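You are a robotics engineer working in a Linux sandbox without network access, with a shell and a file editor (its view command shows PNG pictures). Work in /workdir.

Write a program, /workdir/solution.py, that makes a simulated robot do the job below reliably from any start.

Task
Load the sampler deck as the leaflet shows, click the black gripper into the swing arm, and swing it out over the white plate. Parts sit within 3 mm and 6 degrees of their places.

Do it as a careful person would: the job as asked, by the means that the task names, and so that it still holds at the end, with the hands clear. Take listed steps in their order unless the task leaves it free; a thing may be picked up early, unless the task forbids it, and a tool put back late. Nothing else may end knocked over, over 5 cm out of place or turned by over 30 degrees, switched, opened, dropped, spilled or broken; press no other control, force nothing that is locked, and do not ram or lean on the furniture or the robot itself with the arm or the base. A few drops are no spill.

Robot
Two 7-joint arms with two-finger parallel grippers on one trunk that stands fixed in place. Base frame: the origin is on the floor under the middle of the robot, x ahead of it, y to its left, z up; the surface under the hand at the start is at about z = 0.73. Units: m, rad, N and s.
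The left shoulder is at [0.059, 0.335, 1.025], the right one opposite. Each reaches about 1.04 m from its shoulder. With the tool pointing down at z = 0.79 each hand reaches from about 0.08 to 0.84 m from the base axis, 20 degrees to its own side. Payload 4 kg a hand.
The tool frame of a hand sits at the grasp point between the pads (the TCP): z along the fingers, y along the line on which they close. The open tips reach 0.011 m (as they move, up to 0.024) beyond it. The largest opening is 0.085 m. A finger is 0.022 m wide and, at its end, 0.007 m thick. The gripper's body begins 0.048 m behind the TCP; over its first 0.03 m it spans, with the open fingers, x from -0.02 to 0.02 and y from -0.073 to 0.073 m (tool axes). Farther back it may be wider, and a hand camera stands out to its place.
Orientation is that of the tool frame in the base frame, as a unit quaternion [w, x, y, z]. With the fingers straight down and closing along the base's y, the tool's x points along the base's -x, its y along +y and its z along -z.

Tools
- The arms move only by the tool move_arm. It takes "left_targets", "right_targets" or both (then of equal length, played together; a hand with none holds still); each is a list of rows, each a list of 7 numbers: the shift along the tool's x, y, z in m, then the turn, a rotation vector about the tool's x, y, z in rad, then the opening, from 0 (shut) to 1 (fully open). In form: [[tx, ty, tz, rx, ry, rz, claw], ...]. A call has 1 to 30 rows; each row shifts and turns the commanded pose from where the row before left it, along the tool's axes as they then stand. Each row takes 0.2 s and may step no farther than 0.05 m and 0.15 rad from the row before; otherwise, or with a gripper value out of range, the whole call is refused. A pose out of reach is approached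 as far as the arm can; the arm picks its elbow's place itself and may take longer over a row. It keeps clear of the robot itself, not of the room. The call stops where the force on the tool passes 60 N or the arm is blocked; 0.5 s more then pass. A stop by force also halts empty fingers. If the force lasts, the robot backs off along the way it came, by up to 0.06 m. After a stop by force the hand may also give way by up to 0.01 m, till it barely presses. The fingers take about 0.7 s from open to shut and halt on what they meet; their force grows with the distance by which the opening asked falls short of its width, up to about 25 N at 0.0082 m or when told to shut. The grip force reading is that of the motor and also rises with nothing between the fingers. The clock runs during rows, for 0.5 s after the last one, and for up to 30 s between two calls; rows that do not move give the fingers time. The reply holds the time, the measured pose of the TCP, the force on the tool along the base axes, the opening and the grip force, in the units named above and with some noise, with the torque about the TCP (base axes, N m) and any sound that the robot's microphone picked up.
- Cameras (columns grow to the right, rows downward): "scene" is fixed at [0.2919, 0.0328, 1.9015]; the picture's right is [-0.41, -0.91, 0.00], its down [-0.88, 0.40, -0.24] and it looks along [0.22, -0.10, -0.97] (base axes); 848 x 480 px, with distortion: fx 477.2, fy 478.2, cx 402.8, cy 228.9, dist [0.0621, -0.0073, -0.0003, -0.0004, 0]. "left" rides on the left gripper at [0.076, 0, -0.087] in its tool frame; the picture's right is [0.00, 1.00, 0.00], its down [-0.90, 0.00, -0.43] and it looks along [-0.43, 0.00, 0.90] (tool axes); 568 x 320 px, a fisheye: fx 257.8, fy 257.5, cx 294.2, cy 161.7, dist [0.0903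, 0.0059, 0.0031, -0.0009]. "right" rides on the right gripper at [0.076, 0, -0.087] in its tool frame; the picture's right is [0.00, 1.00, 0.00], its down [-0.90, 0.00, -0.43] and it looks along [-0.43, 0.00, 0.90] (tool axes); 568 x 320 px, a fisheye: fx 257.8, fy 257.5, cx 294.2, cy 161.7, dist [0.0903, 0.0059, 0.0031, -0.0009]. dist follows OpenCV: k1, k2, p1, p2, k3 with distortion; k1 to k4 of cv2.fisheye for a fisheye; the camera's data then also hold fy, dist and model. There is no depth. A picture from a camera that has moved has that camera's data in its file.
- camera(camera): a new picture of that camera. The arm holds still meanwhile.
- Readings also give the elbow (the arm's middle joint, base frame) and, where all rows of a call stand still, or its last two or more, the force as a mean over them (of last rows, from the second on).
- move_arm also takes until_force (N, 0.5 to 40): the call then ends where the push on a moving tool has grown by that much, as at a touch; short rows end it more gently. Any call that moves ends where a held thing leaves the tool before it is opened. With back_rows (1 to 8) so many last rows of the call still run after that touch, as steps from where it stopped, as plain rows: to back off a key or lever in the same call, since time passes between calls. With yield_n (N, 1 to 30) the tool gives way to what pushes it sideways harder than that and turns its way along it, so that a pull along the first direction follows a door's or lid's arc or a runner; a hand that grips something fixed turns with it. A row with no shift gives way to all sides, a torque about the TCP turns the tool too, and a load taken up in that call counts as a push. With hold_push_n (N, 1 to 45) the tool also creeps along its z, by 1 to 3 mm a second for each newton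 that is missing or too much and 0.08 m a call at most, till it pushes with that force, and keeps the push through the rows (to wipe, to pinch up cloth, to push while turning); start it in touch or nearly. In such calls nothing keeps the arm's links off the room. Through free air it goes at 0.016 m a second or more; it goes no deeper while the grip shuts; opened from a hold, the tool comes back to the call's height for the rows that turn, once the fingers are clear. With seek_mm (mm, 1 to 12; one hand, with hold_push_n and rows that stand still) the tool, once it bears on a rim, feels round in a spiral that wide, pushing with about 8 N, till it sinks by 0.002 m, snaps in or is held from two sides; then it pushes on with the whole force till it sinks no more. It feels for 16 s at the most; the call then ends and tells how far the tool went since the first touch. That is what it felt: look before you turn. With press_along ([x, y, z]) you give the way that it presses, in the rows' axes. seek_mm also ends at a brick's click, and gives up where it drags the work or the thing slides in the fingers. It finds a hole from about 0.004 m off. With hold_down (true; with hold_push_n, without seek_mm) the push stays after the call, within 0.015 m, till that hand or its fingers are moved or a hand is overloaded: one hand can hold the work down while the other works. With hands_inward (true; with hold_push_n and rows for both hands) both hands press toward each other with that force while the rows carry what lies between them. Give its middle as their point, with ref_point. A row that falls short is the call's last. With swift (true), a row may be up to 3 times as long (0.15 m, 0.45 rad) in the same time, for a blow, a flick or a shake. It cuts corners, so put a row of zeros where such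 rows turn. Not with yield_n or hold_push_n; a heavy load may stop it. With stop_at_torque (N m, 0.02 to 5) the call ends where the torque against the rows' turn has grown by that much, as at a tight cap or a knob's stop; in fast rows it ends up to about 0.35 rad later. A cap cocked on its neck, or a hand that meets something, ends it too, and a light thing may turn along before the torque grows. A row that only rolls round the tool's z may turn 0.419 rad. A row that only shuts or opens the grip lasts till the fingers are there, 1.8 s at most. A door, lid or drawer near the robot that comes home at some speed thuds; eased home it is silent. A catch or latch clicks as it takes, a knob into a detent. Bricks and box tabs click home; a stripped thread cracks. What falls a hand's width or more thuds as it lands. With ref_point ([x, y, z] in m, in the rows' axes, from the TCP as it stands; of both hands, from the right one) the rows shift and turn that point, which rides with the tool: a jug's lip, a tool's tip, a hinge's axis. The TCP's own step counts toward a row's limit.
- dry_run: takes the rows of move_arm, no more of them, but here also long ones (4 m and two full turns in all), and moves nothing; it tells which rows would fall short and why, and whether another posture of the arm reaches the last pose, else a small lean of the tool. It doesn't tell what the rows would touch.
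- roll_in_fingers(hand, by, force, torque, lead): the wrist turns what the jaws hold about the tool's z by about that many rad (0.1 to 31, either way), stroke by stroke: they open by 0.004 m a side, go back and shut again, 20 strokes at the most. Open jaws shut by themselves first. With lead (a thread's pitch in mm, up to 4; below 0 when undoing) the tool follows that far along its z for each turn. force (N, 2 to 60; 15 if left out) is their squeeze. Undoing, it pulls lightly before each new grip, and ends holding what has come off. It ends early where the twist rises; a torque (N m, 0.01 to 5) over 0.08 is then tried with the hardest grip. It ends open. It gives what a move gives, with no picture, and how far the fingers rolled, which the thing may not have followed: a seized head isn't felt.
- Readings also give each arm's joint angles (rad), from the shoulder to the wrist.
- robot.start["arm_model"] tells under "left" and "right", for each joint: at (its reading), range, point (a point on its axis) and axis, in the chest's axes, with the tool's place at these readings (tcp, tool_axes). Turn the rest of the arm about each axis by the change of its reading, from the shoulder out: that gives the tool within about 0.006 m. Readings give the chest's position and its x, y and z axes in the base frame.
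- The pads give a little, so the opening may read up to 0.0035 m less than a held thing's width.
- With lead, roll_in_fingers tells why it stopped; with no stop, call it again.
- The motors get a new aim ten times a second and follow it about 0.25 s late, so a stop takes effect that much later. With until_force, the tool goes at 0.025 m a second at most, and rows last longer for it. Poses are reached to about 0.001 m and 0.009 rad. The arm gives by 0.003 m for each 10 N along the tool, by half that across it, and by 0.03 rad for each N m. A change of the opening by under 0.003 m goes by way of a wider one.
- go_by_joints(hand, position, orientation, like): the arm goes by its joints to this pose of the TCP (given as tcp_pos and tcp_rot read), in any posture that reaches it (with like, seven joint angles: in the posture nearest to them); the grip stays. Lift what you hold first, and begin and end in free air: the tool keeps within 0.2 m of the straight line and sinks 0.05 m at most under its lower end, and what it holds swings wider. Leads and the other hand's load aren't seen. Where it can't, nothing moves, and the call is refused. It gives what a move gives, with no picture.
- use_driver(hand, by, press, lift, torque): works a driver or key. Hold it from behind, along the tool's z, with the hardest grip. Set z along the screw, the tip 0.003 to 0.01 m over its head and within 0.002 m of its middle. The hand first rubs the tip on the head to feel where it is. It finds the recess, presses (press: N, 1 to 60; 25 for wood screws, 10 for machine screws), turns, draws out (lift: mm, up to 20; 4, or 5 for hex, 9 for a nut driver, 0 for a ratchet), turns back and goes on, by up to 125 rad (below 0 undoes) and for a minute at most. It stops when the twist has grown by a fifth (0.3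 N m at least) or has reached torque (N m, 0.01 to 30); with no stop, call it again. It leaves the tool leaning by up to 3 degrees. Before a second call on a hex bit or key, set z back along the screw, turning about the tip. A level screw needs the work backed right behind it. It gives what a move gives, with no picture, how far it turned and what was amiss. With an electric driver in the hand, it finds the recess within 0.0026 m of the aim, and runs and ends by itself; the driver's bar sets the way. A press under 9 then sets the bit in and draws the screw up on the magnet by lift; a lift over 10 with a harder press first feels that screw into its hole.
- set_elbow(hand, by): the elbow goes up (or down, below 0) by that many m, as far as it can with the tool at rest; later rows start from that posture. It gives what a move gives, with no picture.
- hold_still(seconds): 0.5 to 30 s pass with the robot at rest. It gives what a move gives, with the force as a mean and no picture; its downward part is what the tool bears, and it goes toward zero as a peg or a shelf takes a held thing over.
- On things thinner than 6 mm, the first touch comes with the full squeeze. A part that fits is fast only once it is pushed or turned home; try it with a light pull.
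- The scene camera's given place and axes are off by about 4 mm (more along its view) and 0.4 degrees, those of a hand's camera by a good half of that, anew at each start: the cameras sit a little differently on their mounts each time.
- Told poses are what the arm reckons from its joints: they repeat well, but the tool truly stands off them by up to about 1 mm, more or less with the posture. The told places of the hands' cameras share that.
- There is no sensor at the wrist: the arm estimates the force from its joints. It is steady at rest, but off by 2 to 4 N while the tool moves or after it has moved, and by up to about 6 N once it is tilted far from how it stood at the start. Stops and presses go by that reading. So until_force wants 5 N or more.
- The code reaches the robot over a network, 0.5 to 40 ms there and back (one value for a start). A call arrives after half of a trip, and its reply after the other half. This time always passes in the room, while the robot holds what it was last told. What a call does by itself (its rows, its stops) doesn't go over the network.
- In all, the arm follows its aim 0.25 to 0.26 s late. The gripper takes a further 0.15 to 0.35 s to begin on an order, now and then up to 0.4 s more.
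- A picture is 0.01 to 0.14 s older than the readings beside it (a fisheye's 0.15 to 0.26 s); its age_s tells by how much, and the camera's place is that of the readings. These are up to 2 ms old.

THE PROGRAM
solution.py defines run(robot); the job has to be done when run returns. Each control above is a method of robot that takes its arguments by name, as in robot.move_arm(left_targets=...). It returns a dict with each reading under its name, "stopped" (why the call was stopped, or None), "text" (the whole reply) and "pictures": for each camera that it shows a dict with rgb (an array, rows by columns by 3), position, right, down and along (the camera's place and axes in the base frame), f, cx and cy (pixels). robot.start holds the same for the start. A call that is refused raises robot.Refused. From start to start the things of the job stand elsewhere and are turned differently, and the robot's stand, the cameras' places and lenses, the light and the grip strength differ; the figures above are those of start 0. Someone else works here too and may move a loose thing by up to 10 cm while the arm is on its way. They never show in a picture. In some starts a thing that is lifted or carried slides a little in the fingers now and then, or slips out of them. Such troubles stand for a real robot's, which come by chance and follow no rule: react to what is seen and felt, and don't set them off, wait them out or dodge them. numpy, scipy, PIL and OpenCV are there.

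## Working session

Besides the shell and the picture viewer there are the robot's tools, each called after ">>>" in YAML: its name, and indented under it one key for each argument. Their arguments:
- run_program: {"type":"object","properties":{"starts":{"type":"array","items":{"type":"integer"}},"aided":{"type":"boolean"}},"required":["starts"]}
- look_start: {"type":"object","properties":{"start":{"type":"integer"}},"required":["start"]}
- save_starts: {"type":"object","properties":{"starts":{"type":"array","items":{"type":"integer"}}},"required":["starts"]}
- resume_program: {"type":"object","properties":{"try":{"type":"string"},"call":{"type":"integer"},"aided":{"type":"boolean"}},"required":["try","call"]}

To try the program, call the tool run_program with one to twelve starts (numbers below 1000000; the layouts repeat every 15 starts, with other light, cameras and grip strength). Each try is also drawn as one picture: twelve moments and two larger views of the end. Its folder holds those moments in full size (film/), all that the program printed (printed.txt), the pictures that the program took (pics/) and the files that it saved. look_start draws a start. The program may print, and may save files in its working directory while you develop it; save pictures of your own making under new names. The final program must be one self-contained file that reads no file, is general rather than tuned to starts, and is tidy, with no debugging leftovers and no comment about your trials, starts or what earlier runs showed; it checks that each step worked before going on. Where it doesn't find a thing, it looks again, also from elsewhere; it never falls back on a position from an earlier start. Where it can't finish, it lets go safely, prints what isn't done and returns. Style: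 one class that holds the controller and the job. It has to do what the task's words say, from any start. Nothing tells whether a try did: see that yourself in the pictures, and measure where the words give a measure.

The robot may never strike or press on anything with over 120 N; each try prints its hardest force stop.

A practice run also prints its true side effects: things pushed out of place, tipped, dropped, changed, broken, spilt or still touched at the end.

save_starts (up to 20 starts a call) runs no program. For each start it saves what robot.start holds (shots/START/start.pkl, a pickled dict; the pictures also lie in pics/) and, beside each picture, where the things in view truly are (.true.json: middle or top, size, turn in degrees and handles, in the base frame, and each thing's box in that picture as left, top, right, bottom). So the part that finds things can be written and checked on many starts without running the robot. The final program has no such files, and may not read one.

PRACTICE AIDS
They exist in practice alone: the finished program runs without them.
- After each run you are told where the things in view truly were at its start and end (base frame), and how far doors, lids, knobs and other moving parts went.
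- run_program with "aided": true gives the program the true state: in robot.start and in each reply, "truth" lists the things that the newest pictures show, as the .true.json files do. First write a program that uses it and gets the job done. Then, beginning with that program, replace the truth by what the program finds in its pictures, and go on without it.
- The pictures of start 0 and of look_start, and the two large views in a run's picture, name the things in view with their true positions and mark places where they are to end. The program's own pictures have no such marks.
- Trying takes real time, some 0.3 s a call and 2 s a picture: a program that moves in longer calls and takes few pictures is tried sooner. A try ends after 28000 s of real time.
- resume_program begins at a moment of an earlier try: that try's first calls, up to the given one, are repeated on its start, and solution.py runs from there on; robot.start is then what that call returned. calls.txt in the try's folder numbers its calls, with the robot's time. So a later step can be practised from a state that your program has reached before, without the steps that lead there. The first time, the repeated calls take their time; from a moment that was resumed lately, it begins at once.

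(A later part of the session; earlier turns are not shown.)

View /workdir/v/m1.png

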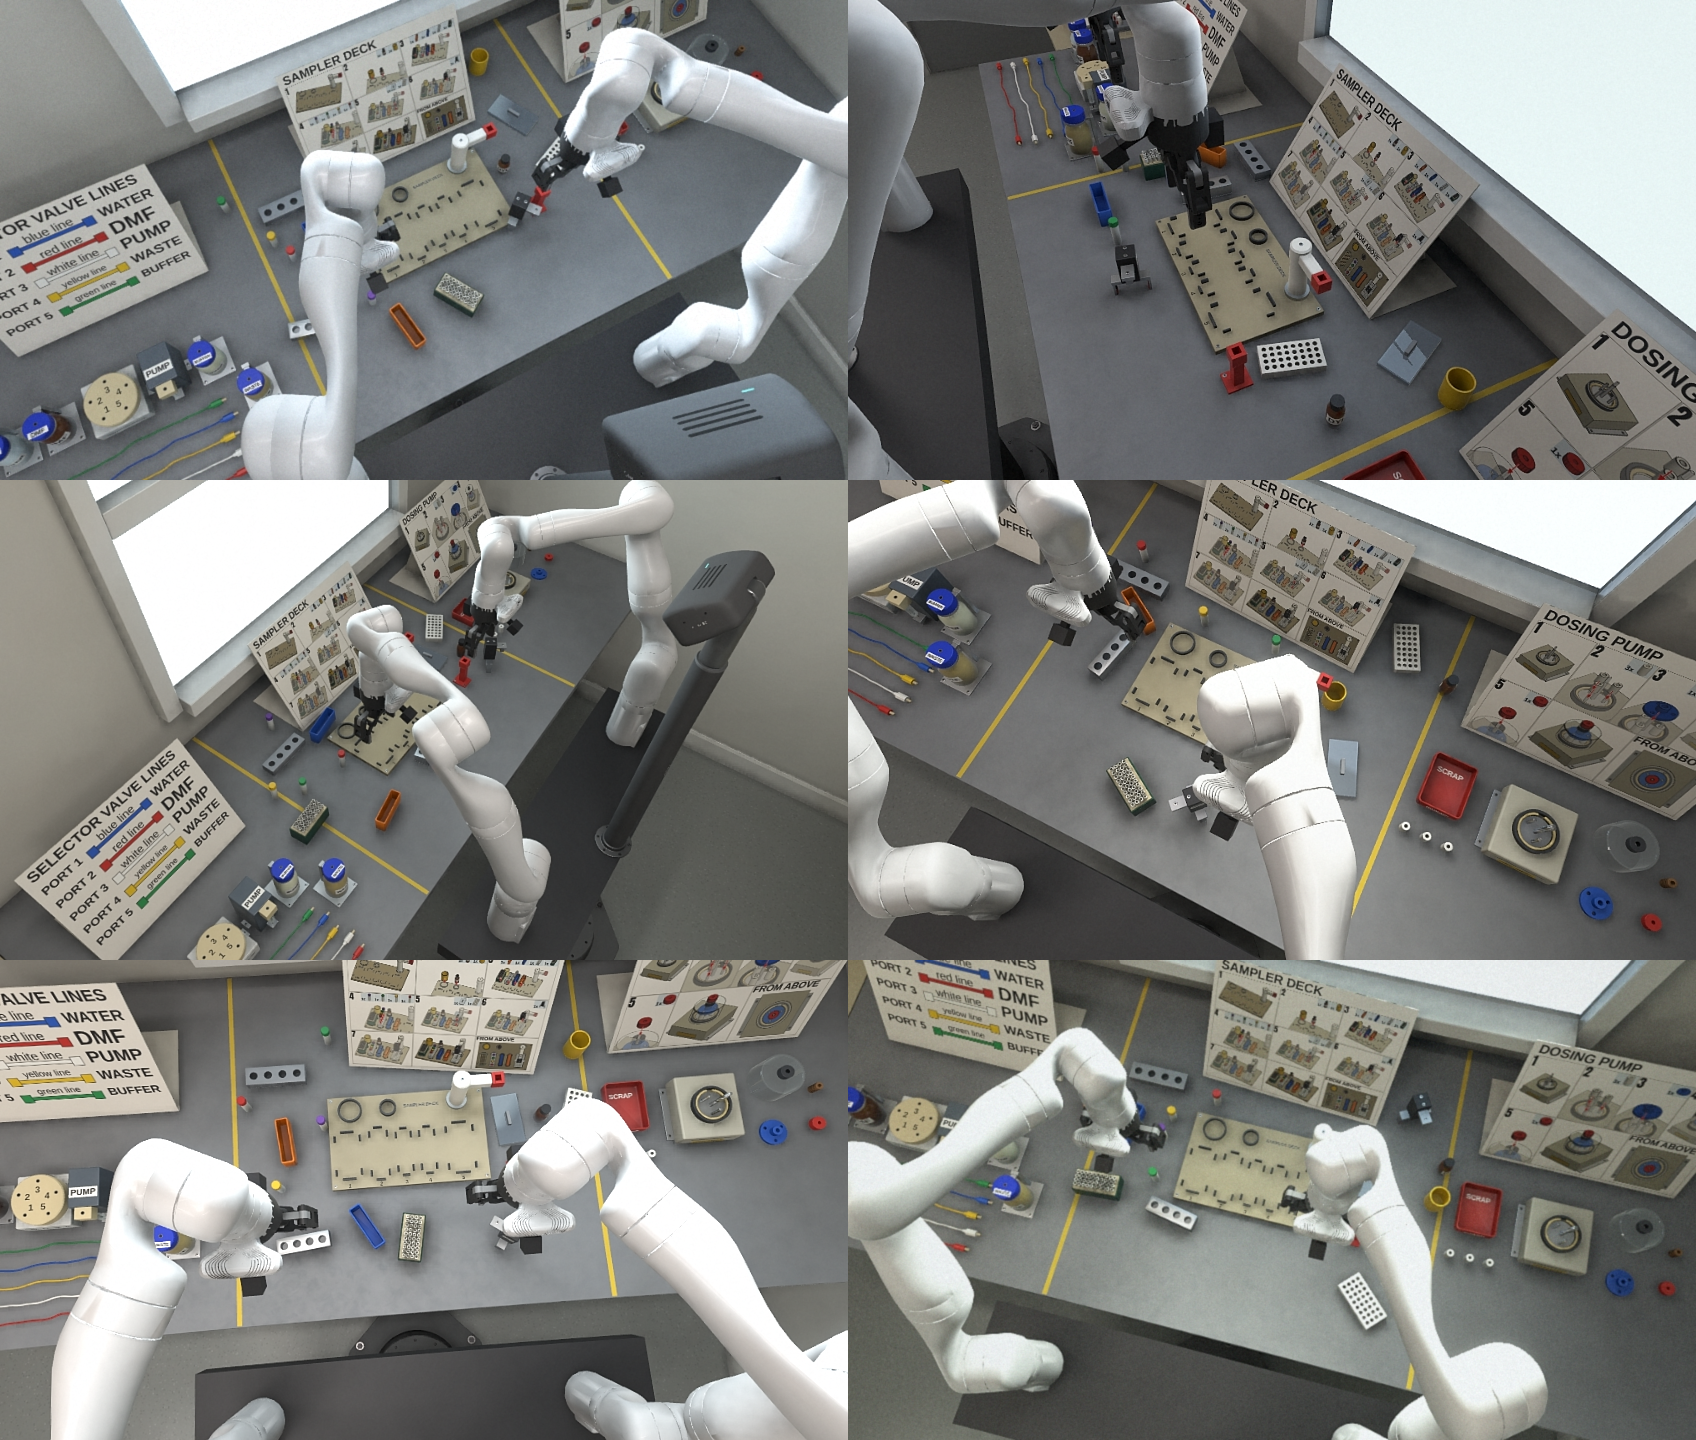

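```bash
cd /workdir; mkdir -p dev; cat > dev/base.py <<'E'
import time, pickle
import numpy as np, cv2
from scipy.spatial.transform import Rotation as Rot

def quat_R(q): return Rot.from_quat([q[1],q[2],q[3],q[0]]).as_matrix()
def down_R(yaw=0., pitch=0.):
    R0=np.diag([-1.,1.,-1.])
    return Rot.from_euler('z',yaw).as_matrix()@Rot.from_euler('y',-pitch).as_matrix()@R0
class B:
    def __init__(s,robot):
        s.r=robot; s.last=robot.start; s.op={'left':1.,'right':1.}; s.n=0
    def pose(s,h): return np.array(s.last[h+'_tcp_pos']), quat_R(s.last[h+'_tcp_rot'])
    def go(s,h,p=None,R=None,op=None,step=0.045,**kw):
        p0,R0=s.pose(h)
        p=p0 if p is None else np.array(p,float); R=R0 if R is None else R
        if op is not None: s.op[h]=op
        rv=Rot.from_matrix(R0.T@R).as_rotvec()
        n=int(max(1,np.ceil(np.linalg.norm(p-p0)/step),np.ceil(np.linalg.norm(rv)/0.14)))
        rows=[];Rc=R0
        for i in range(n):
            rows.append([*(Rc.T@(p-p0)/n),*(rv/n),s.op[h]]); Rc=Rc@Rot.from_rotvec(rv/n).as_matrix()
        rows=[[float(x) for x in r] for r in rows]
        for i in range(0,n,30):
            t=time.time()
            s.last=s.r.move_arm(**{h+'_targets':rows[i:i+30]},**kw)
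        p1,R1=s.pose(h)
        print('go',h,np.round(p,4),'err',np.round((p1-p)*1000,1),np.round(Rot.from_matrix(R1@R.T).as_rotvec(),3),'F',s.last[h+'_wrist_force'],'op',s.last[h+'_opening'],s.last[h+'_grip_force'],s.last['stopped'],list(s.last.get('pictures',{})),'t',s.last['time_s'],'rt %.1f'%(time.time()-t))
        return s.last
    def pic(s,c,name=None):
        t=time.time()
        r=s.r.camera(camera=c); p=r['pictures'][c]
        s.n+=1
        pickle.dump(dict(pic=p,truth=r.get('truth'),r={k:v for k,v in r.items() if k!='pictures'}),open(f'{name or s.n}.pkl','wb'))
        print('pic',name,'rt %.1f'%(time.time()-t))
        return p
def cam_pose(target,dist,yaw,pitch):
    "tool pose so that camera looks at target from dist"
    R=down_R(yaw,pitch); al=R@np.array([-.43,0,.903]); c=np.array(target)-dist*al
    return c-R@np.array([.076,0,-.087]),R
E
cat dev/base.py > solution.py; cat >> solution.py <<'E'
def run(robot):
    b=B(robot)
    print([k for k in dir(robot) if not k.startswith('_')])
    b.go('left',[0.4,0.45,1.07])
    print(b.last['text'])
    h='right'
    b.go(h,[0.5,-0.07,1.05],down_R(0,0)); b.pic(h,'a0')
    b.pic('scene','sc')
    # leaflet centre 0.894,-0.068,0.863
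    n=np.array([-0.81,0,0.59]); up=np.array([0.59,0,0.81])
    c=np.array([0.894,-0.068,0.863])
    p,R=cam_pose(c,0.3,0,np.radians(28)); b.go(h,p,R); b.pic(h,'l_all')
    for i,u in enumerate([0.10,0.02,-0.07]):
        for j,y in enumerate([0.13,0,-0.13]):
            d=0.15 if i<2 else 0.16
            p,R=cam_pose(c+u*up+[0,y,0],d,0,np.radians(22 if i<2 else 5))
            if j==0 and i>0: b.go(h,b.pose(h)[0]+[-0.03,0,0.04])
            b.go(h,p,R); b.pic(h,f'l{i}{j}')
E
```

```text
(no output)
```

>>> run_program:
  starts: [0]
  aided: true

```text
start 0: the program ran to its end; ended at 17 s after 26 calls; force stops 0; side effects: none; picture: runs/003_start0/film.png
truly, at the start (base frame, m): tip rack middle [0.479, 0.197, 0.757], turned 39.0 degrees; tube block middle [0.406, -0.037, 0.745], turned -43.0 degrees; blue trough middle [0.559, 0.398, 0.751], turned -135.0 degrees; orange trough middle [0.64, 0.257, 0.751], turned -64.0 degrees; assay plate middle [0.498, -0.441, 0.739], turned -98.0 degrees; plate cover middle [0.68, -0.322, 0.741], turned -118.0 degrees; dye vial middle [0.72, -0.433, 0.761], turned 23.0 degrees; waste cup middle [0.927, -0.39, 0.757], turned 35.0 degrees; red cryo tube middle [0.885, 0.189, 0.762], turned 45.0 degrees; yellow cryo tube middle [0.837, 0.199, 0.762], turned 163.0 degrees; green cryo tube middle [0.629, 0.152, 0.762], turned -175.0 degrees; purple cryo tube middle [0.669, 0.18, 0.762], turned 117.0 degrees; plate gripper middle [0.463, -0.205, 0.782], turned 50.0 degrees; swing arm middle [0.705, -0.2, 0.849], turned to 0.0 degrees (shut 0.0, open 90.0); roller middle [0.545, -0.501, 0.742], turned -90.0 degrees; blue fitting middle [0.411, 0.518, 0.736], turned 0.0 degrees
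truly, at the end (base frame, m): tip rack middle [0.479, 0.197, 0.757], turned 39.0 degrees; tube block middle [0.406, -0.037, 0.745], turned -43.0 degrees; blue trough middle [0.559, 0.398, 0.751], turned -135.0 degrees; orange trough middle [0.64, 0.257, 0.751], turned -64.0 degrees; assay plate middle [0.498, -0.441, 0.739], turned -98.0 degrees; plate cover middle [0.68, -0.322, 0.741], turned -118.0 degrees; dye vial middle [0.72, -0.433, 0.761], turned 23.0 degrees; waste cup middle [0.927, -0.39, 0.757], turned 35.0 degrees; red cryo tube middle [0.885, 0.189, 0.762], turned 45.0 degrees; yellow cryo tube middle [0.837, 0.199, 0.762], turned 163.0 degrees; green cryo tube middle [0.629, 0.152, 0.762], turned -175.0 degrees; purple cryo tube middle [0.669, 0.18, 0.762], turned 117.0 degrees; plate gripper middle [0.463, -0.205, 0.782], turned 50.0 degrees; deck leaflet middle [0.871, -0.099, 0.863], turned -90.0 degrees; swing arm middle [0.705, -0.2, 0.849], turned to 0.0 degrees (shut 0.0, open 90.0); blue fitting middle [0.411, 0.518, 0.736], turned 0.0 degrees
truly, parts that move: swing arm turns from 0 (shut) to 90 (open) degrees: 0 at the start, 0 to 0 on the way, 0 at the end
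 angles: [-1.321, 0.389, -1.368, 1.623, 0.382, 1.442, 3.063]
left_elbow: [0.0879, 0.4821, 1.416]
right_tcp_pos: [0.499, -0.2157, 1.0477]
right_tcp_rot: [0.0, 0.0, 1.0, 0.0]
right_wrist_force: [-0.2, 0.0, 0.1]
right_moment: [0.05, -0.05, 0.03]
right_opening: 0.0853
right_grip_force: 0.1
right_joint angles: [-0.335, 0.518, -0.976, 1.395, 0.426, 1.449, 2.513]
right_elbow: [0.25, -0.4052, 1.3931]
left joints allow a turn about the tool's z of: [0.698, -6.283]
chest position: [0.0, 0.0001, 1.0248]
chest axes: [[1.0, 0.0, 0.0001], [0.0, 1.0, 0.0], [-0.0001, 0.0, 1.0]]
go right [ 0.5  -0.07  1.05] err [-0.2  0.3  0.2] [-0.004  0.    -0.002] F [-1.5, 0.1, 0.4] op 0.0853 0.2 None [] t 3.3 rt 0.9
pic a0 rt 1.6
pic sc rt 1.1
go right [ 0.7609 -0.068   1.0005] err [-0.4  0.3 -0.2] [0.    0.002 0.   ] F [-1.8, -0.9, 0.6] op 0.0853 0.0 None [] t 5.1 rt 1.1
pic l_all rt 1.3
go right [0.9455 0.062  0.9932] err [-126.4  -88.2    4.6] [ 0.006 -0.076  0.001] F [-1.4, -0.2, 0.4] op 0.0853 0.0 None [] t 6.8 rt 1.2
pic l00 rt 1.4
go right [ 0.9455 -0.068   0.9932] err [-124.8   39.6    4.6] [ 0.008 -0.076  0.002] F [-2.0, -0.4, 0.6] op 0.0853 0.0 None [] t 7.5 rt 0.6
pic l01 rt 1.1
go right [ 0.9455 -0.198   0.9932] err [-119.8  161.1    3.5] [ 0.008 -0.078  0.002] F [-1.3, -0.6, 0.1] op 0.0853 0.0 None [] t 8.3 rt 0.8
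pic l02 rt 1.2
go right [ 0.7957 -0.0369  1.0367] err [0.4 0.  0.2] [0. 0. 0.] F [-1.4, -0.1, 0.1] op 0.0853 0.1 None [] t 9.4 rt 1.5
go right [0.8983 0.062  0.9284] err [-91.4 -87.4  94.3] [ 0.007 -0.074  0.003] F [-1.6, -0.3, 0.2] op 0.0853 0.0 None [] t 10.5 rt 1.1
pic l10 rt 1.6
go right [ 0.8983 -0.068   0.9284] err [-85.3  38.6  86.8] [ 0.009 -0.076  0.004] F [-1.5, -0.4, 0.5] op 0.0853 0.1 None [] t 11.2 rt 0.8
pic l11 rt 1.4
go right [ 0.8983 -0.198   0.9284] err [-44.4  83.7  41.9] [ 0.006 -0.045  0.003] F [-1.4, -0.6, 0.2] op 0.0853 0.0 None [] t 12.9 rt 1.5
pic l12 rt 1.4
go right [ 0.8239 -0.1143  1.0103] err [-0.2 -0.5 -0.1] [0.004 0.004 0.001] F [-0.9, -0.3, 0.3] op 0.0853 0.0 None [] t 14.0 rt 0.8
go right [0.8549 0.062  0.8642] err [ -28.3 -155.   127.5] [ 0.006 -0.303  0.002] F [-1.3, -0.1, 0.2] op 0.0853 0.1 None [] t 15.1 rt 1.5
pic l20 rt 1.3
go right [ 0.8549 -0.068   0.8642] err [-28.3 -24.3 122.9] [ 0.008 -0.297  0.004] F [-1.5, -0.4, 0.1] op 0.0853 0.1 None [] t 16.0 rt 0.6
pic l21 rt 1.3
go right [ 0.8549 -0.198   0.8642] err [-27.2  91.6 107. ] [ 0.012 -0.269  0.003] F [-0.6, -0.5, 0.1] op 0.0853 0.0 None [] t 16.9 rt 1.2
pic l22 rt 1.5
```

```bash
cd /workdir; ls runs/003_start0 runs/003_start0/pics; head -30 runs/003_start0/printed.txt; cat runs/003_start0/calls.txt | head -8; cat > dev/show.py <<'E'
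import sys,pickle,cv2,numpy as np
# show.py out scale cols files...
out,sc,cols=sys.argv[1],float(sys.argv[2]),int(sys.argv[3])
ims=[]
for f in sys.argv[4:]:
    im=pickle.load(open(f,'rb'))['pic']['rgb'][:,:,::-1] if f.endswith('pkl') else cv2.imread(f)
    if im.shape[0]==320: im=im[::-1,::-1]
    im=cv2.resize(np.ascontiguousarray(im),None,fx=sc,fy=sc,interpolation=cv2.INTER_CUBIC)
    cv2.putText(im,f.split('/')[-1],(5,15),0,0.5,(0,255,255),1)
    ims.append(im)
while len(ims)%cols: ims.append(ims[0]*0)
cv2.imwrite(out,np.vstack([np.hstack(ims[i:i+cols]) for i in range(0,len(ims),cols)]))
E
python3 dev/show.py v/a.png 3 1 runs/003_start0/l_all.pkl runs/003_start0/l12.pkl
```

```text
runs/003_start0:
a0.pkl
calls.txt
film
film.png
l00.pkl
l01.pkl
l02.pkl
l10.pkl
l11.pkl
l12.pkl
l20.pkl
l21.pkl
l22.pkl
l_all.pkl
pics
printed.txt
sc.pkl
solution.py

runs/003_start0/pics:
000_left.json
000_left.png
000_right.json
000_right.png
000_scene.json
000_scene.png
003_right.json
003_right.png
004_scene.json
004_scene.png
006_right.json
006_right.png
008_right.json
008_right.png
010_right.json
010_right.png
012_right.json
012_right.png
016_right.json
016_right.png
018_right.json
018_right.png
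020_right.json
020_right.png
024_right.json
024_right.png
026_right.json
026_right.png
028_right.json
028_right.png
['Refused', 'start']
go left [0.4  0.45 1.07] err [ 0.1 -0.1  0.1] [-0.004 -0.004 -0.002] F [-0.3, -1.4, 1.3] op 0.0853 0.0 None [] t 2.0 rt 1.4
time_s: 2.0
left_tcp_pos: [0.4001, 0.4499, 1.0701]
left_tcp_rot: [0.002, 0.001, 1.0, -0.002]
left_wrist_force: [-0.3, -1.4, 1.3]
left_moment: [0.19, -0.12, 0.03]
left_opening: 0.0853
left_grip_force: 0.0
left_joint angles: [-1.321, 0.389, -1.368, 1.623, 0.382, 1.442, 3.063]
left_elbow: [0.0879, 0.4821, 1.416]
right_tcp_pos: [0.499, -0.2157, 1.0477]
right_tcp_rot: [0.0, 0.0, 1.0, 0.0]
right_wrist_force: [-0.2, 0.0, 0.1]
right_moment: [0.05, -0.05, 0.03]
right_opening: 0.0853
right_grip_force: 0.1
right_joint angles: [-0.335, 0.518, -0.976, 1.395, 0.426, 1.449, 2.513]
right_elbow: [0.25, -0.4052, 1.3931]
left joints allow a turn about the tool's z of: [0.698, -6.283]
chest position: [0.0, 0.0001, 1.0248]
chest axes: [[1.0, 0.0, 0.0001], [0.0, 1.0, 0.0], [-0.0001, 0.0, 1.0]]
go right [ 0.5  -0.07  1.05] err [-0.2  0.3  0.2] [-0.004  0.    -0.002] F [-1.5, 0.1, 0.4] op 0.0853 0.2 None [] t 3.3 rt 0.9
pic a0 rt 1.6
pic sc rt 1.1
go right [ 0.7609 -0.068   1.0005] err [-0.4  0.3 -0.2] [0.    0.002 0.   ] F [-1.8, -0.9, 0.6] op 0.0853 0.0 None [] t 5.1 rt 1.1
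pic l_all rt 1.3
go right [0.9455 0.062  0.9932] err [-126.4  -88.2    4.6] [ 0.006 -0.076  0.001] F [-1.4, -0.2, 0.4] op 0.0853 0.0 None [] t 6.8 rt 1.2
pic l00 rt 1.4
go right [ 0.9455 -0.068   0.9932] err [-124.8   39.6    4.6] [ 0.008 -0.076  0.002] F [-2.0, -0.4, 0.6] op 0.0853 0.0 None [] t 7.5 rt 0.6
1 2.0 s move_arm
2 3.3 s move_arm
3 3.3 s camera
4 3.3 s camera
5 5.1 s move_arm
6 5.1 s camera
7 6.8 s move_arm
8 6.8 s camera
```

View /workdir/v/a.png

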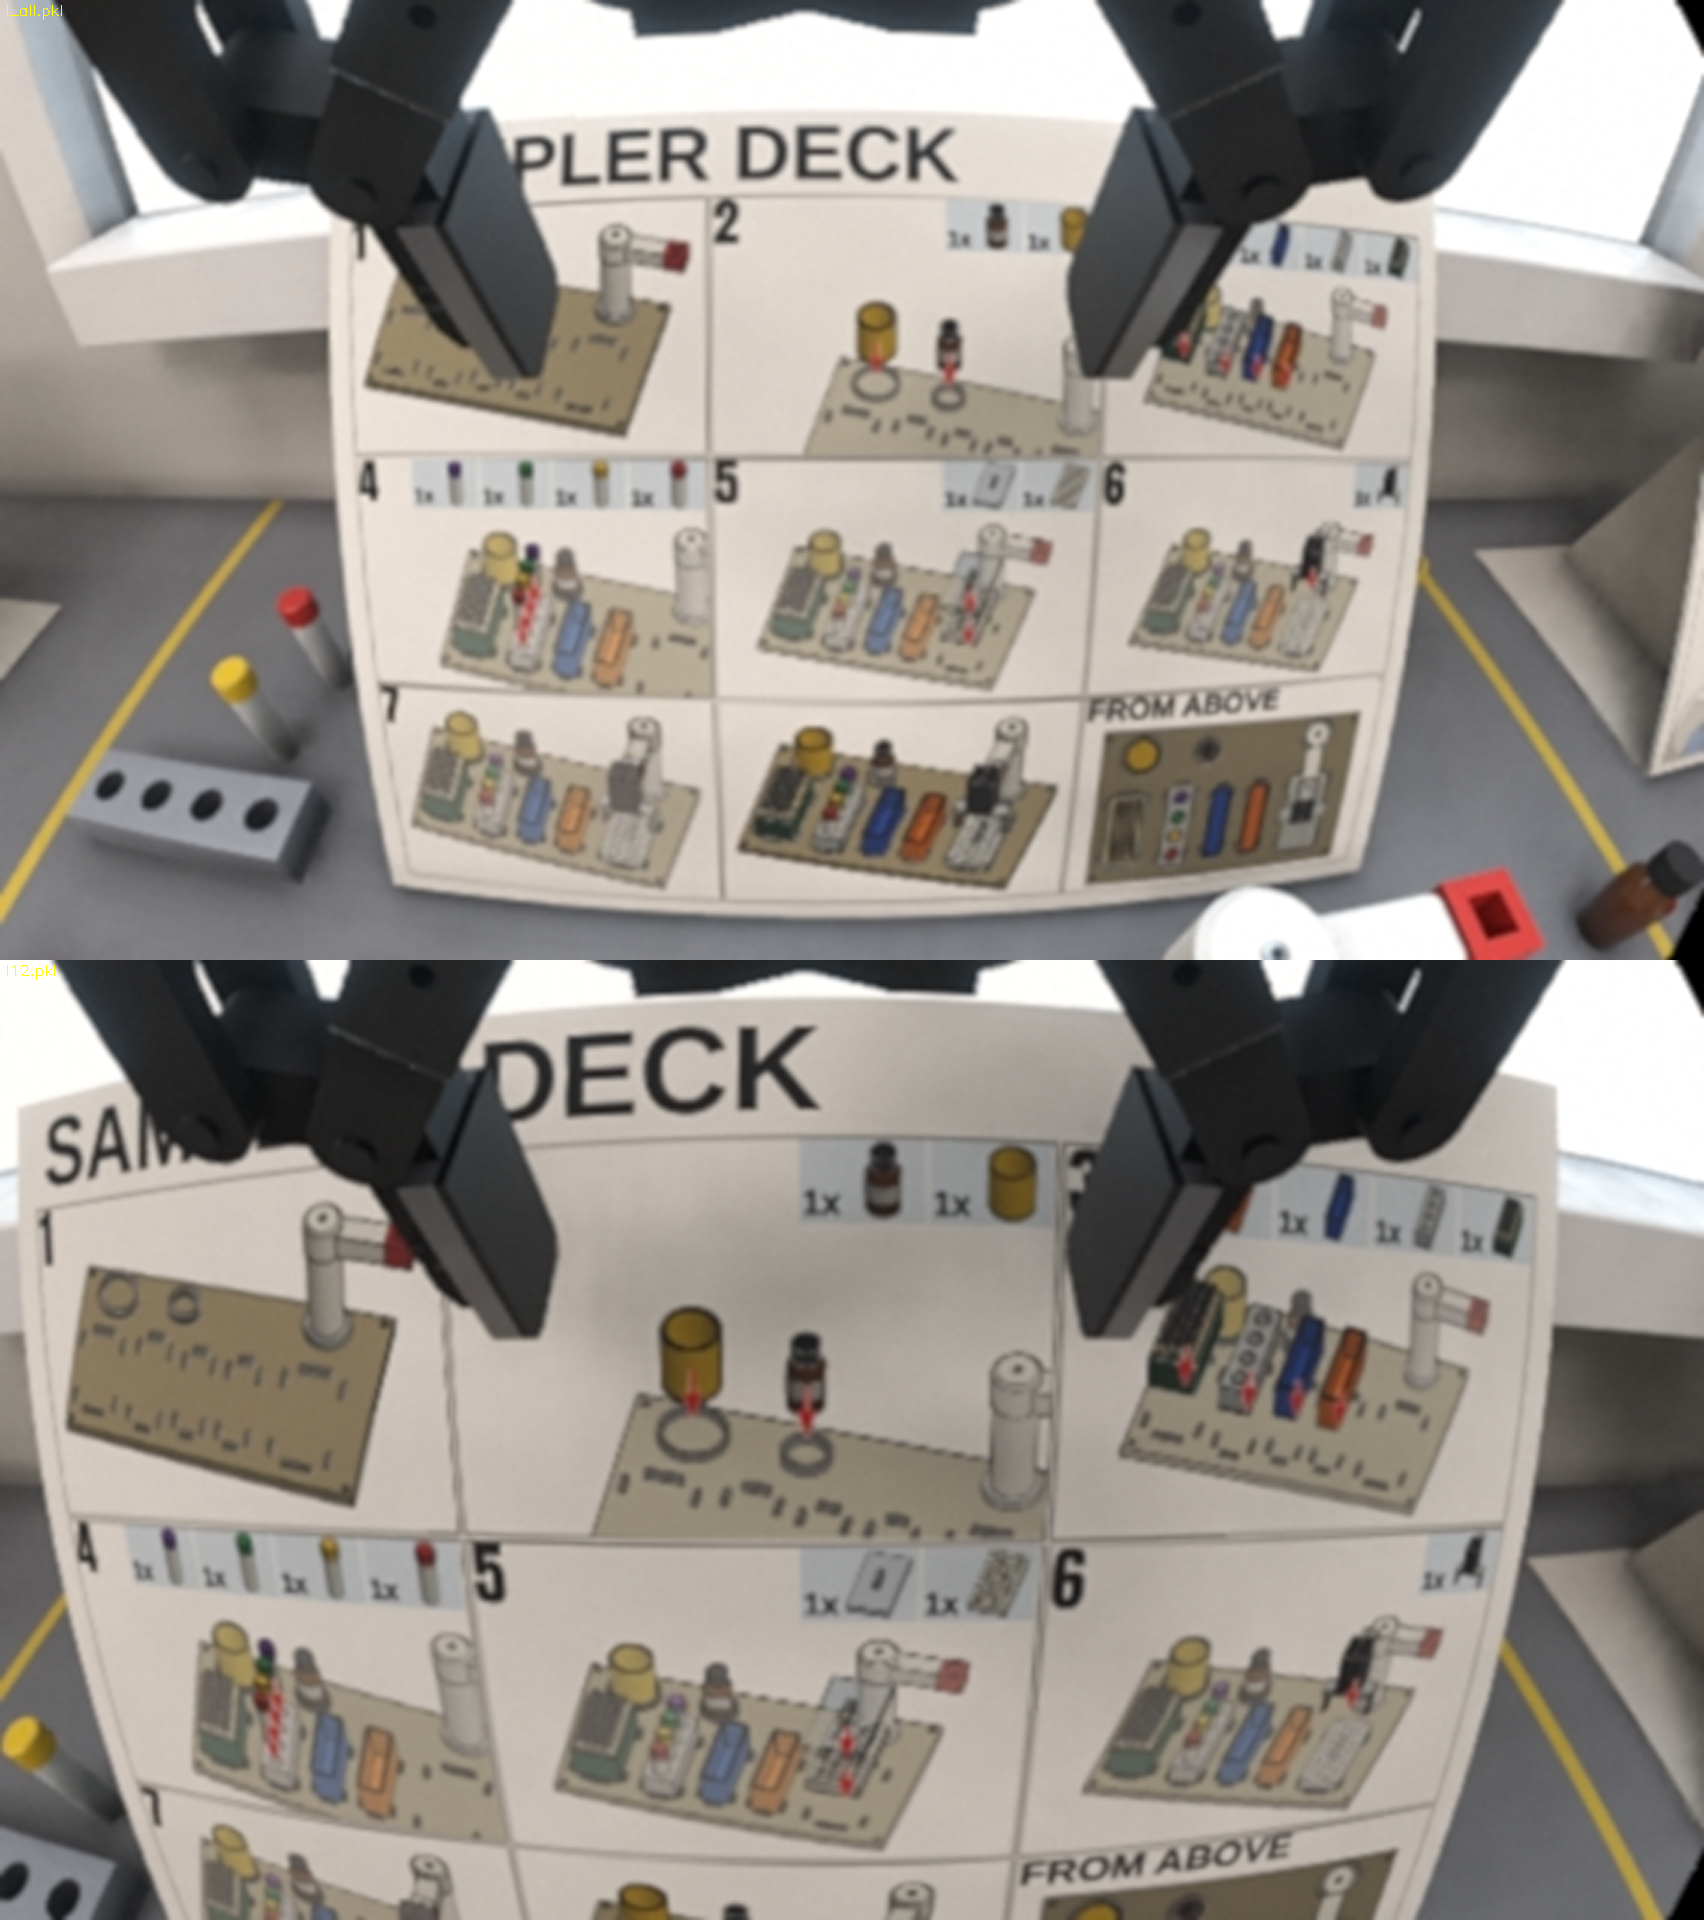

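```bash
cd /workdir; cat dev/base.py > solution.py; cat >> solution.py <<'E'
def run(robot):
    b=B(robot); rad=np.radians
    b.go('left',[0.4,0.45,1.07])
    h='right'
    def look(name,t,d,yaw,pitch,h='right'):
        p,R=cam_pose(t,d,rad(yaw),rad(pitch))
        p0=b.pose(h)[0]
        z=max(p[2],p0[2],0.93)
        if p0[2]<z-0.01: b.go(h,[p0[0],p0[1],z])
        b.go(h,[p[0],p[1],z],R)
        if p[2]<z-0.001: b.go(h,p,R)
        b.pic(h,name)
    g=[0.463,-0.205,0.785]
    for i,yaw in enumerate([-40,5,50,95,140]):
        look(f'g{i}',g,0.20,yaw,25)
    look('g5',g,0.22,50,-25)
    look('g6',g,0.22,-40,-25)
    s=[0.705,-0.21,0.84]
    look('s0',s,0.18,0,20)
    look('s1',s,0.18,0,-10)
    look('s2',s,0.18,60,20)
    look('s3',[0.705,-0.2,0.8],0.24,10,40)
    look('d0',[0.62,-0.06,0.735],0.33,0,-20)
    look('d1',[0.60,-0.14,0.735],0.24,0,-15)
    look('d2',[0.60,0.02,0.735],0.24,20,-10)
    look('c0',[0.68,-0.322,0.741],0.2,0,0)
    look('c1',[0.68,-0.322,0.741],0.2,-30,25)
    look('v0',[0.72,-0.433,0.76],0.2,0,20)
    look('p0',[0.498,-0.441,0.74],0.2,0,10)
    look('r0',[0.55,-0.27,0.78],0.22,-20,20)
    look('b0',[0.406,-0.037,0.745],0.2,0,10)
    b.go(h,[0.45,-0.3,1.05],down_R())
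    look('t0',[0.479,0.197,0.757],0.2,0,15,'left')
    look('t1',[0.64,0.22,0.757],0.2,0,15,'left')
    look('t2',[0.559,0.398,0.751],0.2,0,0,'left')
    look('t3',[0.85,0.19,0.76],0.22,0,20,'left')
E
```

```text
(no output)
```

>>> run_program:
  starts: [0]
  aided: true

```text
start 0: the program ran to its end; ended at 91 s after 90 calls; force stops 0; side effects: none; picture: runs/004_start0/film.png
truly, at the start (base frame, m): tip rack middle [0.479, 0.197, 0.757], turned 39.0 degrees; tube block middle [0.406, -0.037, 0.745], turned -43.0 degrees; blue trough middle [0.559, 0.398, 0.751], turned -135.0 degrees; orange trough middle [0.64, 0.257, 0.751], turned -64.0 degrees; assay plate middle [0.498, -0.441, 0.739], turned -98.0 degrees; plate cover middle [0.68, -0.322, 0.741], turned -118.0 degrees; dye vial middle [0.72, -0.433, 0.761], turned 23.0 degrees; waste cup middle [0.927, -0.39, 0.757], turned 35.0 degrees; red cryo tube middle [0.885, 0.189, 0.762], turned 45.0 degrees; yellow cryo tube middle [0.837, 0.199, 0.762], turned 163.0 degrees; green cryo tube middle [0.629, 0.152, 0.762], turned -175.0 degrees; purple cryo tube middle [0.669, 0.18, 0.762], turned 117.0 degrees; plate gripper middle [0.463, -0.205, 0.782], turned 50.0 degrees; swing arm middle [0.705, -0.2, 0.849], turned to 0.0 degrees (shut 0.0, open 90.0); roller middle [0.545, -0.501, 0.742], turned -90.0 degrees; blue fitting middle [0.411, 0.518, 0.736], turned 0.0 degrees
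truly, at the end (base frame, m): tip rack middle [0.479, 0.197, 0.757], turned 39.0 degrees; tube block middle [0.406, -0.037, 0.745], turned -43.0 degrees; blue trough middle [0.559, 0.398, 0.751], turned -135.0 degrees; orange trough middle [0.64, 0.257, 0.751], turned -64.0 degrees; assay plate middle [0.498, -0.441, 0.739], turned -98.0 degrees; plate cover middle [0.68, -0.322, 0.741], turned -118.0 degrees; dye vial middle [0.72, -0.433, 0.761], turned 23.0 degrees; waste cup middle [0.927, -0.39, 0.757], turned 35.0 degrees; red cryo tube middle [0.885, 0.189, 0.762], turned 45.0 degrees; yellow cryo tube middle [0.837, 0.199, 0.762], turned 163.0 degrees; green cryo tube middle [0.629, 0.152, 0.762], turned -175.0 degrees; purple cryo tube middle [0.669, 0.18, 0.762], turned 117.0 degrees; plate gripper middle [0.463, -0.205, 0.782], turned 50.0 degrees; cryo tube stand middle [0.79, 0.225, 0.742], turned -90.0 degrees; deck leaflet middle [0.871, -0.099, 0.863], turned -90.0 degrees; swing arm middle [0.705, -0.2, 0.849], turned to 0.0 degrees (shut 0.0, open 90.0)
truly, parts that move: swing arm turns from 0 (shut) to 90 (open) degrees: 0 at the start, 0 to 0 on the way, 0 at the end
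-0.3, -0.1] op 0.0853 0.1 None [] t 63.1 rt 0.7
pic p0 rt 1.3
go right [ 0.4707 -0.4402  0.93  ] err [ 0.6 -0.5  0.8] [-0.    -0.002 -0.   ] F [-1.1, -0.4, -0.1] op 0.0853 0.2 None [] t 64.2 rt 0.8
go right [ 0.4977 -0.251   0.93  ] err [ 0.2 -0.7 -0.5] [-0.002  0.006 -0.003] F [-1.2, -0.6, -0.2] op 0.0853 0.0 None [] t 65.7 rt 1.5
go right [ 0.4977 -0.251   0.8786] err [-0.4  1.3  0.2] [-0.004  0.001  0.001] F [-0.5, 0.1, 0.2] op 0.0853 0.1 None [] t 66.6 rt 0.6
pic r0 rt 1.3
go right [ 0.4973 -0.2497  0.93  ] err [ 0.1 -0.7 -0.3] [ 0.003 -0.005  0.001] F [-0.8, 0.6, -1.7] op 0.0853 0.0 None [] t 67.5 rt 0.6
go right [ 0.3799 -0.037   0.93  ] err [-0.8  0.4 -0.1] [-0.006  0.     0.001] F [-0.3, -0.7, -0.2] op 0.0853 0.1 None [] t 69.2 rt 1.0
go right [ 0.3799 -0.037   0.8354] err [ 0.5  0.3 -0.2] [ 0.004 -0.002  0.002] F [-1.0, 0.4, 0.9] op 0.0853 0.1 None [] t 70.5 rt 1.5
pic b0 rt 1.2
go right [ 0.45 -0.3   1.05] err [-0.2 -1.8 -0.8] [ 0.012  0.002 -0.002] F [-1.1, 0.2, 0.7] op 0.0853 0.0 None [] t 72.6 rt 1.6
go left [0.4451 0.197  1.0698] err [-0.6  0.7 -0.4] [-0.003  0.003  0.004] F [0.4, 0.1, -0.9] op 0.0853 0.1 None [] t 75.0 rt 1.3
go left [0.4451 0.197  0.8448] err [ 1.6 -0.7  0.7] [ 0.003 -0.005 -0.004] F [1.9, 0.3, -0.7] op 0.0853 0.1 None [] t 77.3 rt 2.0
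pic t0 rt 1.3
go left [0.4467 0.1963 0.93  ] err [-0.9 -0.2 -0.4] [-0.    -0.002 -0.   ] F [0.1, 0.0, -1.4] op 0.0853 0.0 None [] t 78.2 rt 0.6
go left [0.6061 0.22   0.93  ] err [0.3 0.2 0.2] [-0.001  0.003  0.004] F [0.4, 0.4, -1.9] op 0.0853 0.1 None [] t 80.2 rt 1.1
go left [0.6061 0.22   0.8448] err [-0.3  0.6 -0.4] [ 0.001  0.001 -0.004] F [0.4, 0.4, -1.1] op 0.0853 0.0 None [] t 81.9 rt 1.6
pic t1 rt 1.3
go left [0.6058 0.2206 0.93  ] err [ 0.3 -0.9  0.4] [-0.002  0.    -0.002] F [1.6, -0.7, -1.3] op 0.0853 0.1 None [] t 83.0 rt 0.7
go left [0.549 0.398 0.93 ] err [-1.4 -0.2  0.6] [-0.004 -0.004  0.002] F [0.5, -1.7, -1.0] op 0.0853 0.0 None [] t 84.5 rt 0.9
go left [0.549  0.398  0.8446] err [ 0.7  1.  -1.1] [0.006 0.004 0.   ] F [0.6, -1.7, -0.2] op 0.0853 0.0 None [] t 85.3 rt 0.6
pic t2 rt 2.0
go left [0.5497 0.399  0.93  ] err [-0.2  0.2  1. ] [0. 0. 0.] F [-0.5, -0.6, -0.6] op 0.0853 0.1 None [] t 86.4 rt 0.6
go left [0.7943 0.19   0.93  ] err [-0.5  0.4  0. ] [-0.003 -0.001  0.004] F [0.2, -0.2, -0.6] op 0.0853 0.2 None [] t 89.4 rt 1.6
go left [0.7943 0.19   0.8586] err [-0.  -1.  -0.2] [ 0.001  0.001 -0.006] F [0.4, 0.0, -1.1] op 0.0853 0.0 None [] t 91.0 rt 1.2
pic t3 rt 1.9
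```

```bash
cd /workdir; R=runs/004_start0; python3 dev/show.py v/a.png 1.7 2 $R/g[0-6].pkl $R/r0.pkl;  python3 dev/show.py v/b.png 1.7 2 $R/s[0-3].pkl $R/d[0-2].pkl $R/b0.pkl; python3 dev/show.py v/c.png 1.7 2 $R/c[01].pkl $R/v0.pkl $R/p0.pkl $R/t[0-3].pkl; python3 -c "
import pickle
print(pickle.load(open('$R/g0.pkl','rb'))['truth'])"
```

```text
[{'name': 'tip rack', 'centre': [0.479, 0.197, 0.757], 'size': [0.05, 0.1, 0.055], 'yaw': 39.0, 'tilt': 0, 'foot_top_z': [0.73, 0.785]}, {'name': 'tube block', 'centre': [0.406, -0.037, 0.745], 'size': [0.034, 0.112, 0.03], 'yaw': -43.0, 'tilt': 0, 'foot_top_z': [0.73, 0.76]}, {'name': 'blue trough', 'centre': [0.559, 0.398, 0.751], 'size': [0.028, 0.1, 0.042], 'yaw': -135.0, 'tilt': 0, 'foot_top_z': [0.73, 0.772]}, {'name': 'orange trough', 'centre': [0.64, 0.257, 0.751], 'size': [0.028, 0.1, 0.042], 'yaw': -64.0, 'tilt': 0, 'foot_top_z': [0.73, 0.772]}, {'name': 'assay plate', 'centre': [0.498, -0.441, 0.739], 'size': [0.054, 0.108, 0.018], 'yaw': -98.0, 'tilt': 0, 'foot_top_z': [0.73, 0.748]}, {'name': 'plate cover', 'centre': [0.68, -0.322, 0.741], 'size': [0.059, 0.113, 0.022], 'yaw': -118.0, 'tilt': 0, 'foot_top_z': [0.73, 0.752]}, {'name': 'dye vial', 'centre': [0.72, -0.433, 0.761], 'size': [0.028, 0.028, 0.062], 'yaw': 23.0, 'tilt': 0, 'foot_top_z': [0.73, 0.792]}, {'name': 'waste cup', 'centre': [0.927, -0.39, 0.757], 'size': [0.044, 0.044, 0.055], 'yaw': 35.0, 'tilt': 0, 'foot_top_z': [0.73, 0.785]}, {'name': 'red cryo tube', 'centre': [0.885, 0.189, 0.762], 'size': [0.018, 0.018, 0.065], 'yaw': 45.0, 'tilt': 0, 'foot_top_z': [0.73, 0.795]}, {'name': 'yellow cryo tube', 'centre': [0.837, 0.199, 0.762], 'size': [0.018, 0.018, 0.065], 'yaw': 163.0, 'tilt': 0, 'foot_top_z': [0.73, 0.795]}, {'name': 'green cryo tube',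 'centre': [0.629, 0.152, 0.762], 'size': [0.018, 0.018, 0.065], 'yaw': -175.0, 'tilt': 0, 'foot_top_z': [0.73, 0.795]}, {'name': 'purple cryo tube', 'centre': [0.669, 0.18, 0.762], 'size': [0.018, 0.018, 0.065], 'yaw': 117.0, 'tilt': 0, 'foot_top_z': [0.73, 0.795]}, {'name': 'plate gripper', 'centre': [0.463, -0.205, 0.782], 'size': [0.064, 0.07, 0.104], 'yaw': 50.0, 'tilt': 0, 'foot_top_z': [0.73, 0.834]}, {'name': 'swing arm', 'centre': [0.705, -0.2, 0.849], 'handles': [[0.705, -0.217, 0.848]], 'moves': 'turns', 'axis': [0.0, 0.0, -1.0], 'pivot': [0.705, -0.175, 0.86], 'now': 0.0, 'shut_open': [0.0, 90.0]}, {'name': 'blue fitting', 'centre': [0.411, 0.518, 0.736], 'size': [0.014, 0.014, 0.04], 'yaw': 0.0, 'tilt': 90, 'foot_top_z': [0.727, 0.745]}, {'name': 'yellow fitting', 'centre': [0.374, 0.53, 0.736], 'size': [0.014, 0.014, 0.04], 'yaw': 0.0, 'tilt': 90, 'foot_top_z': [0.727, 0.745]}]
```

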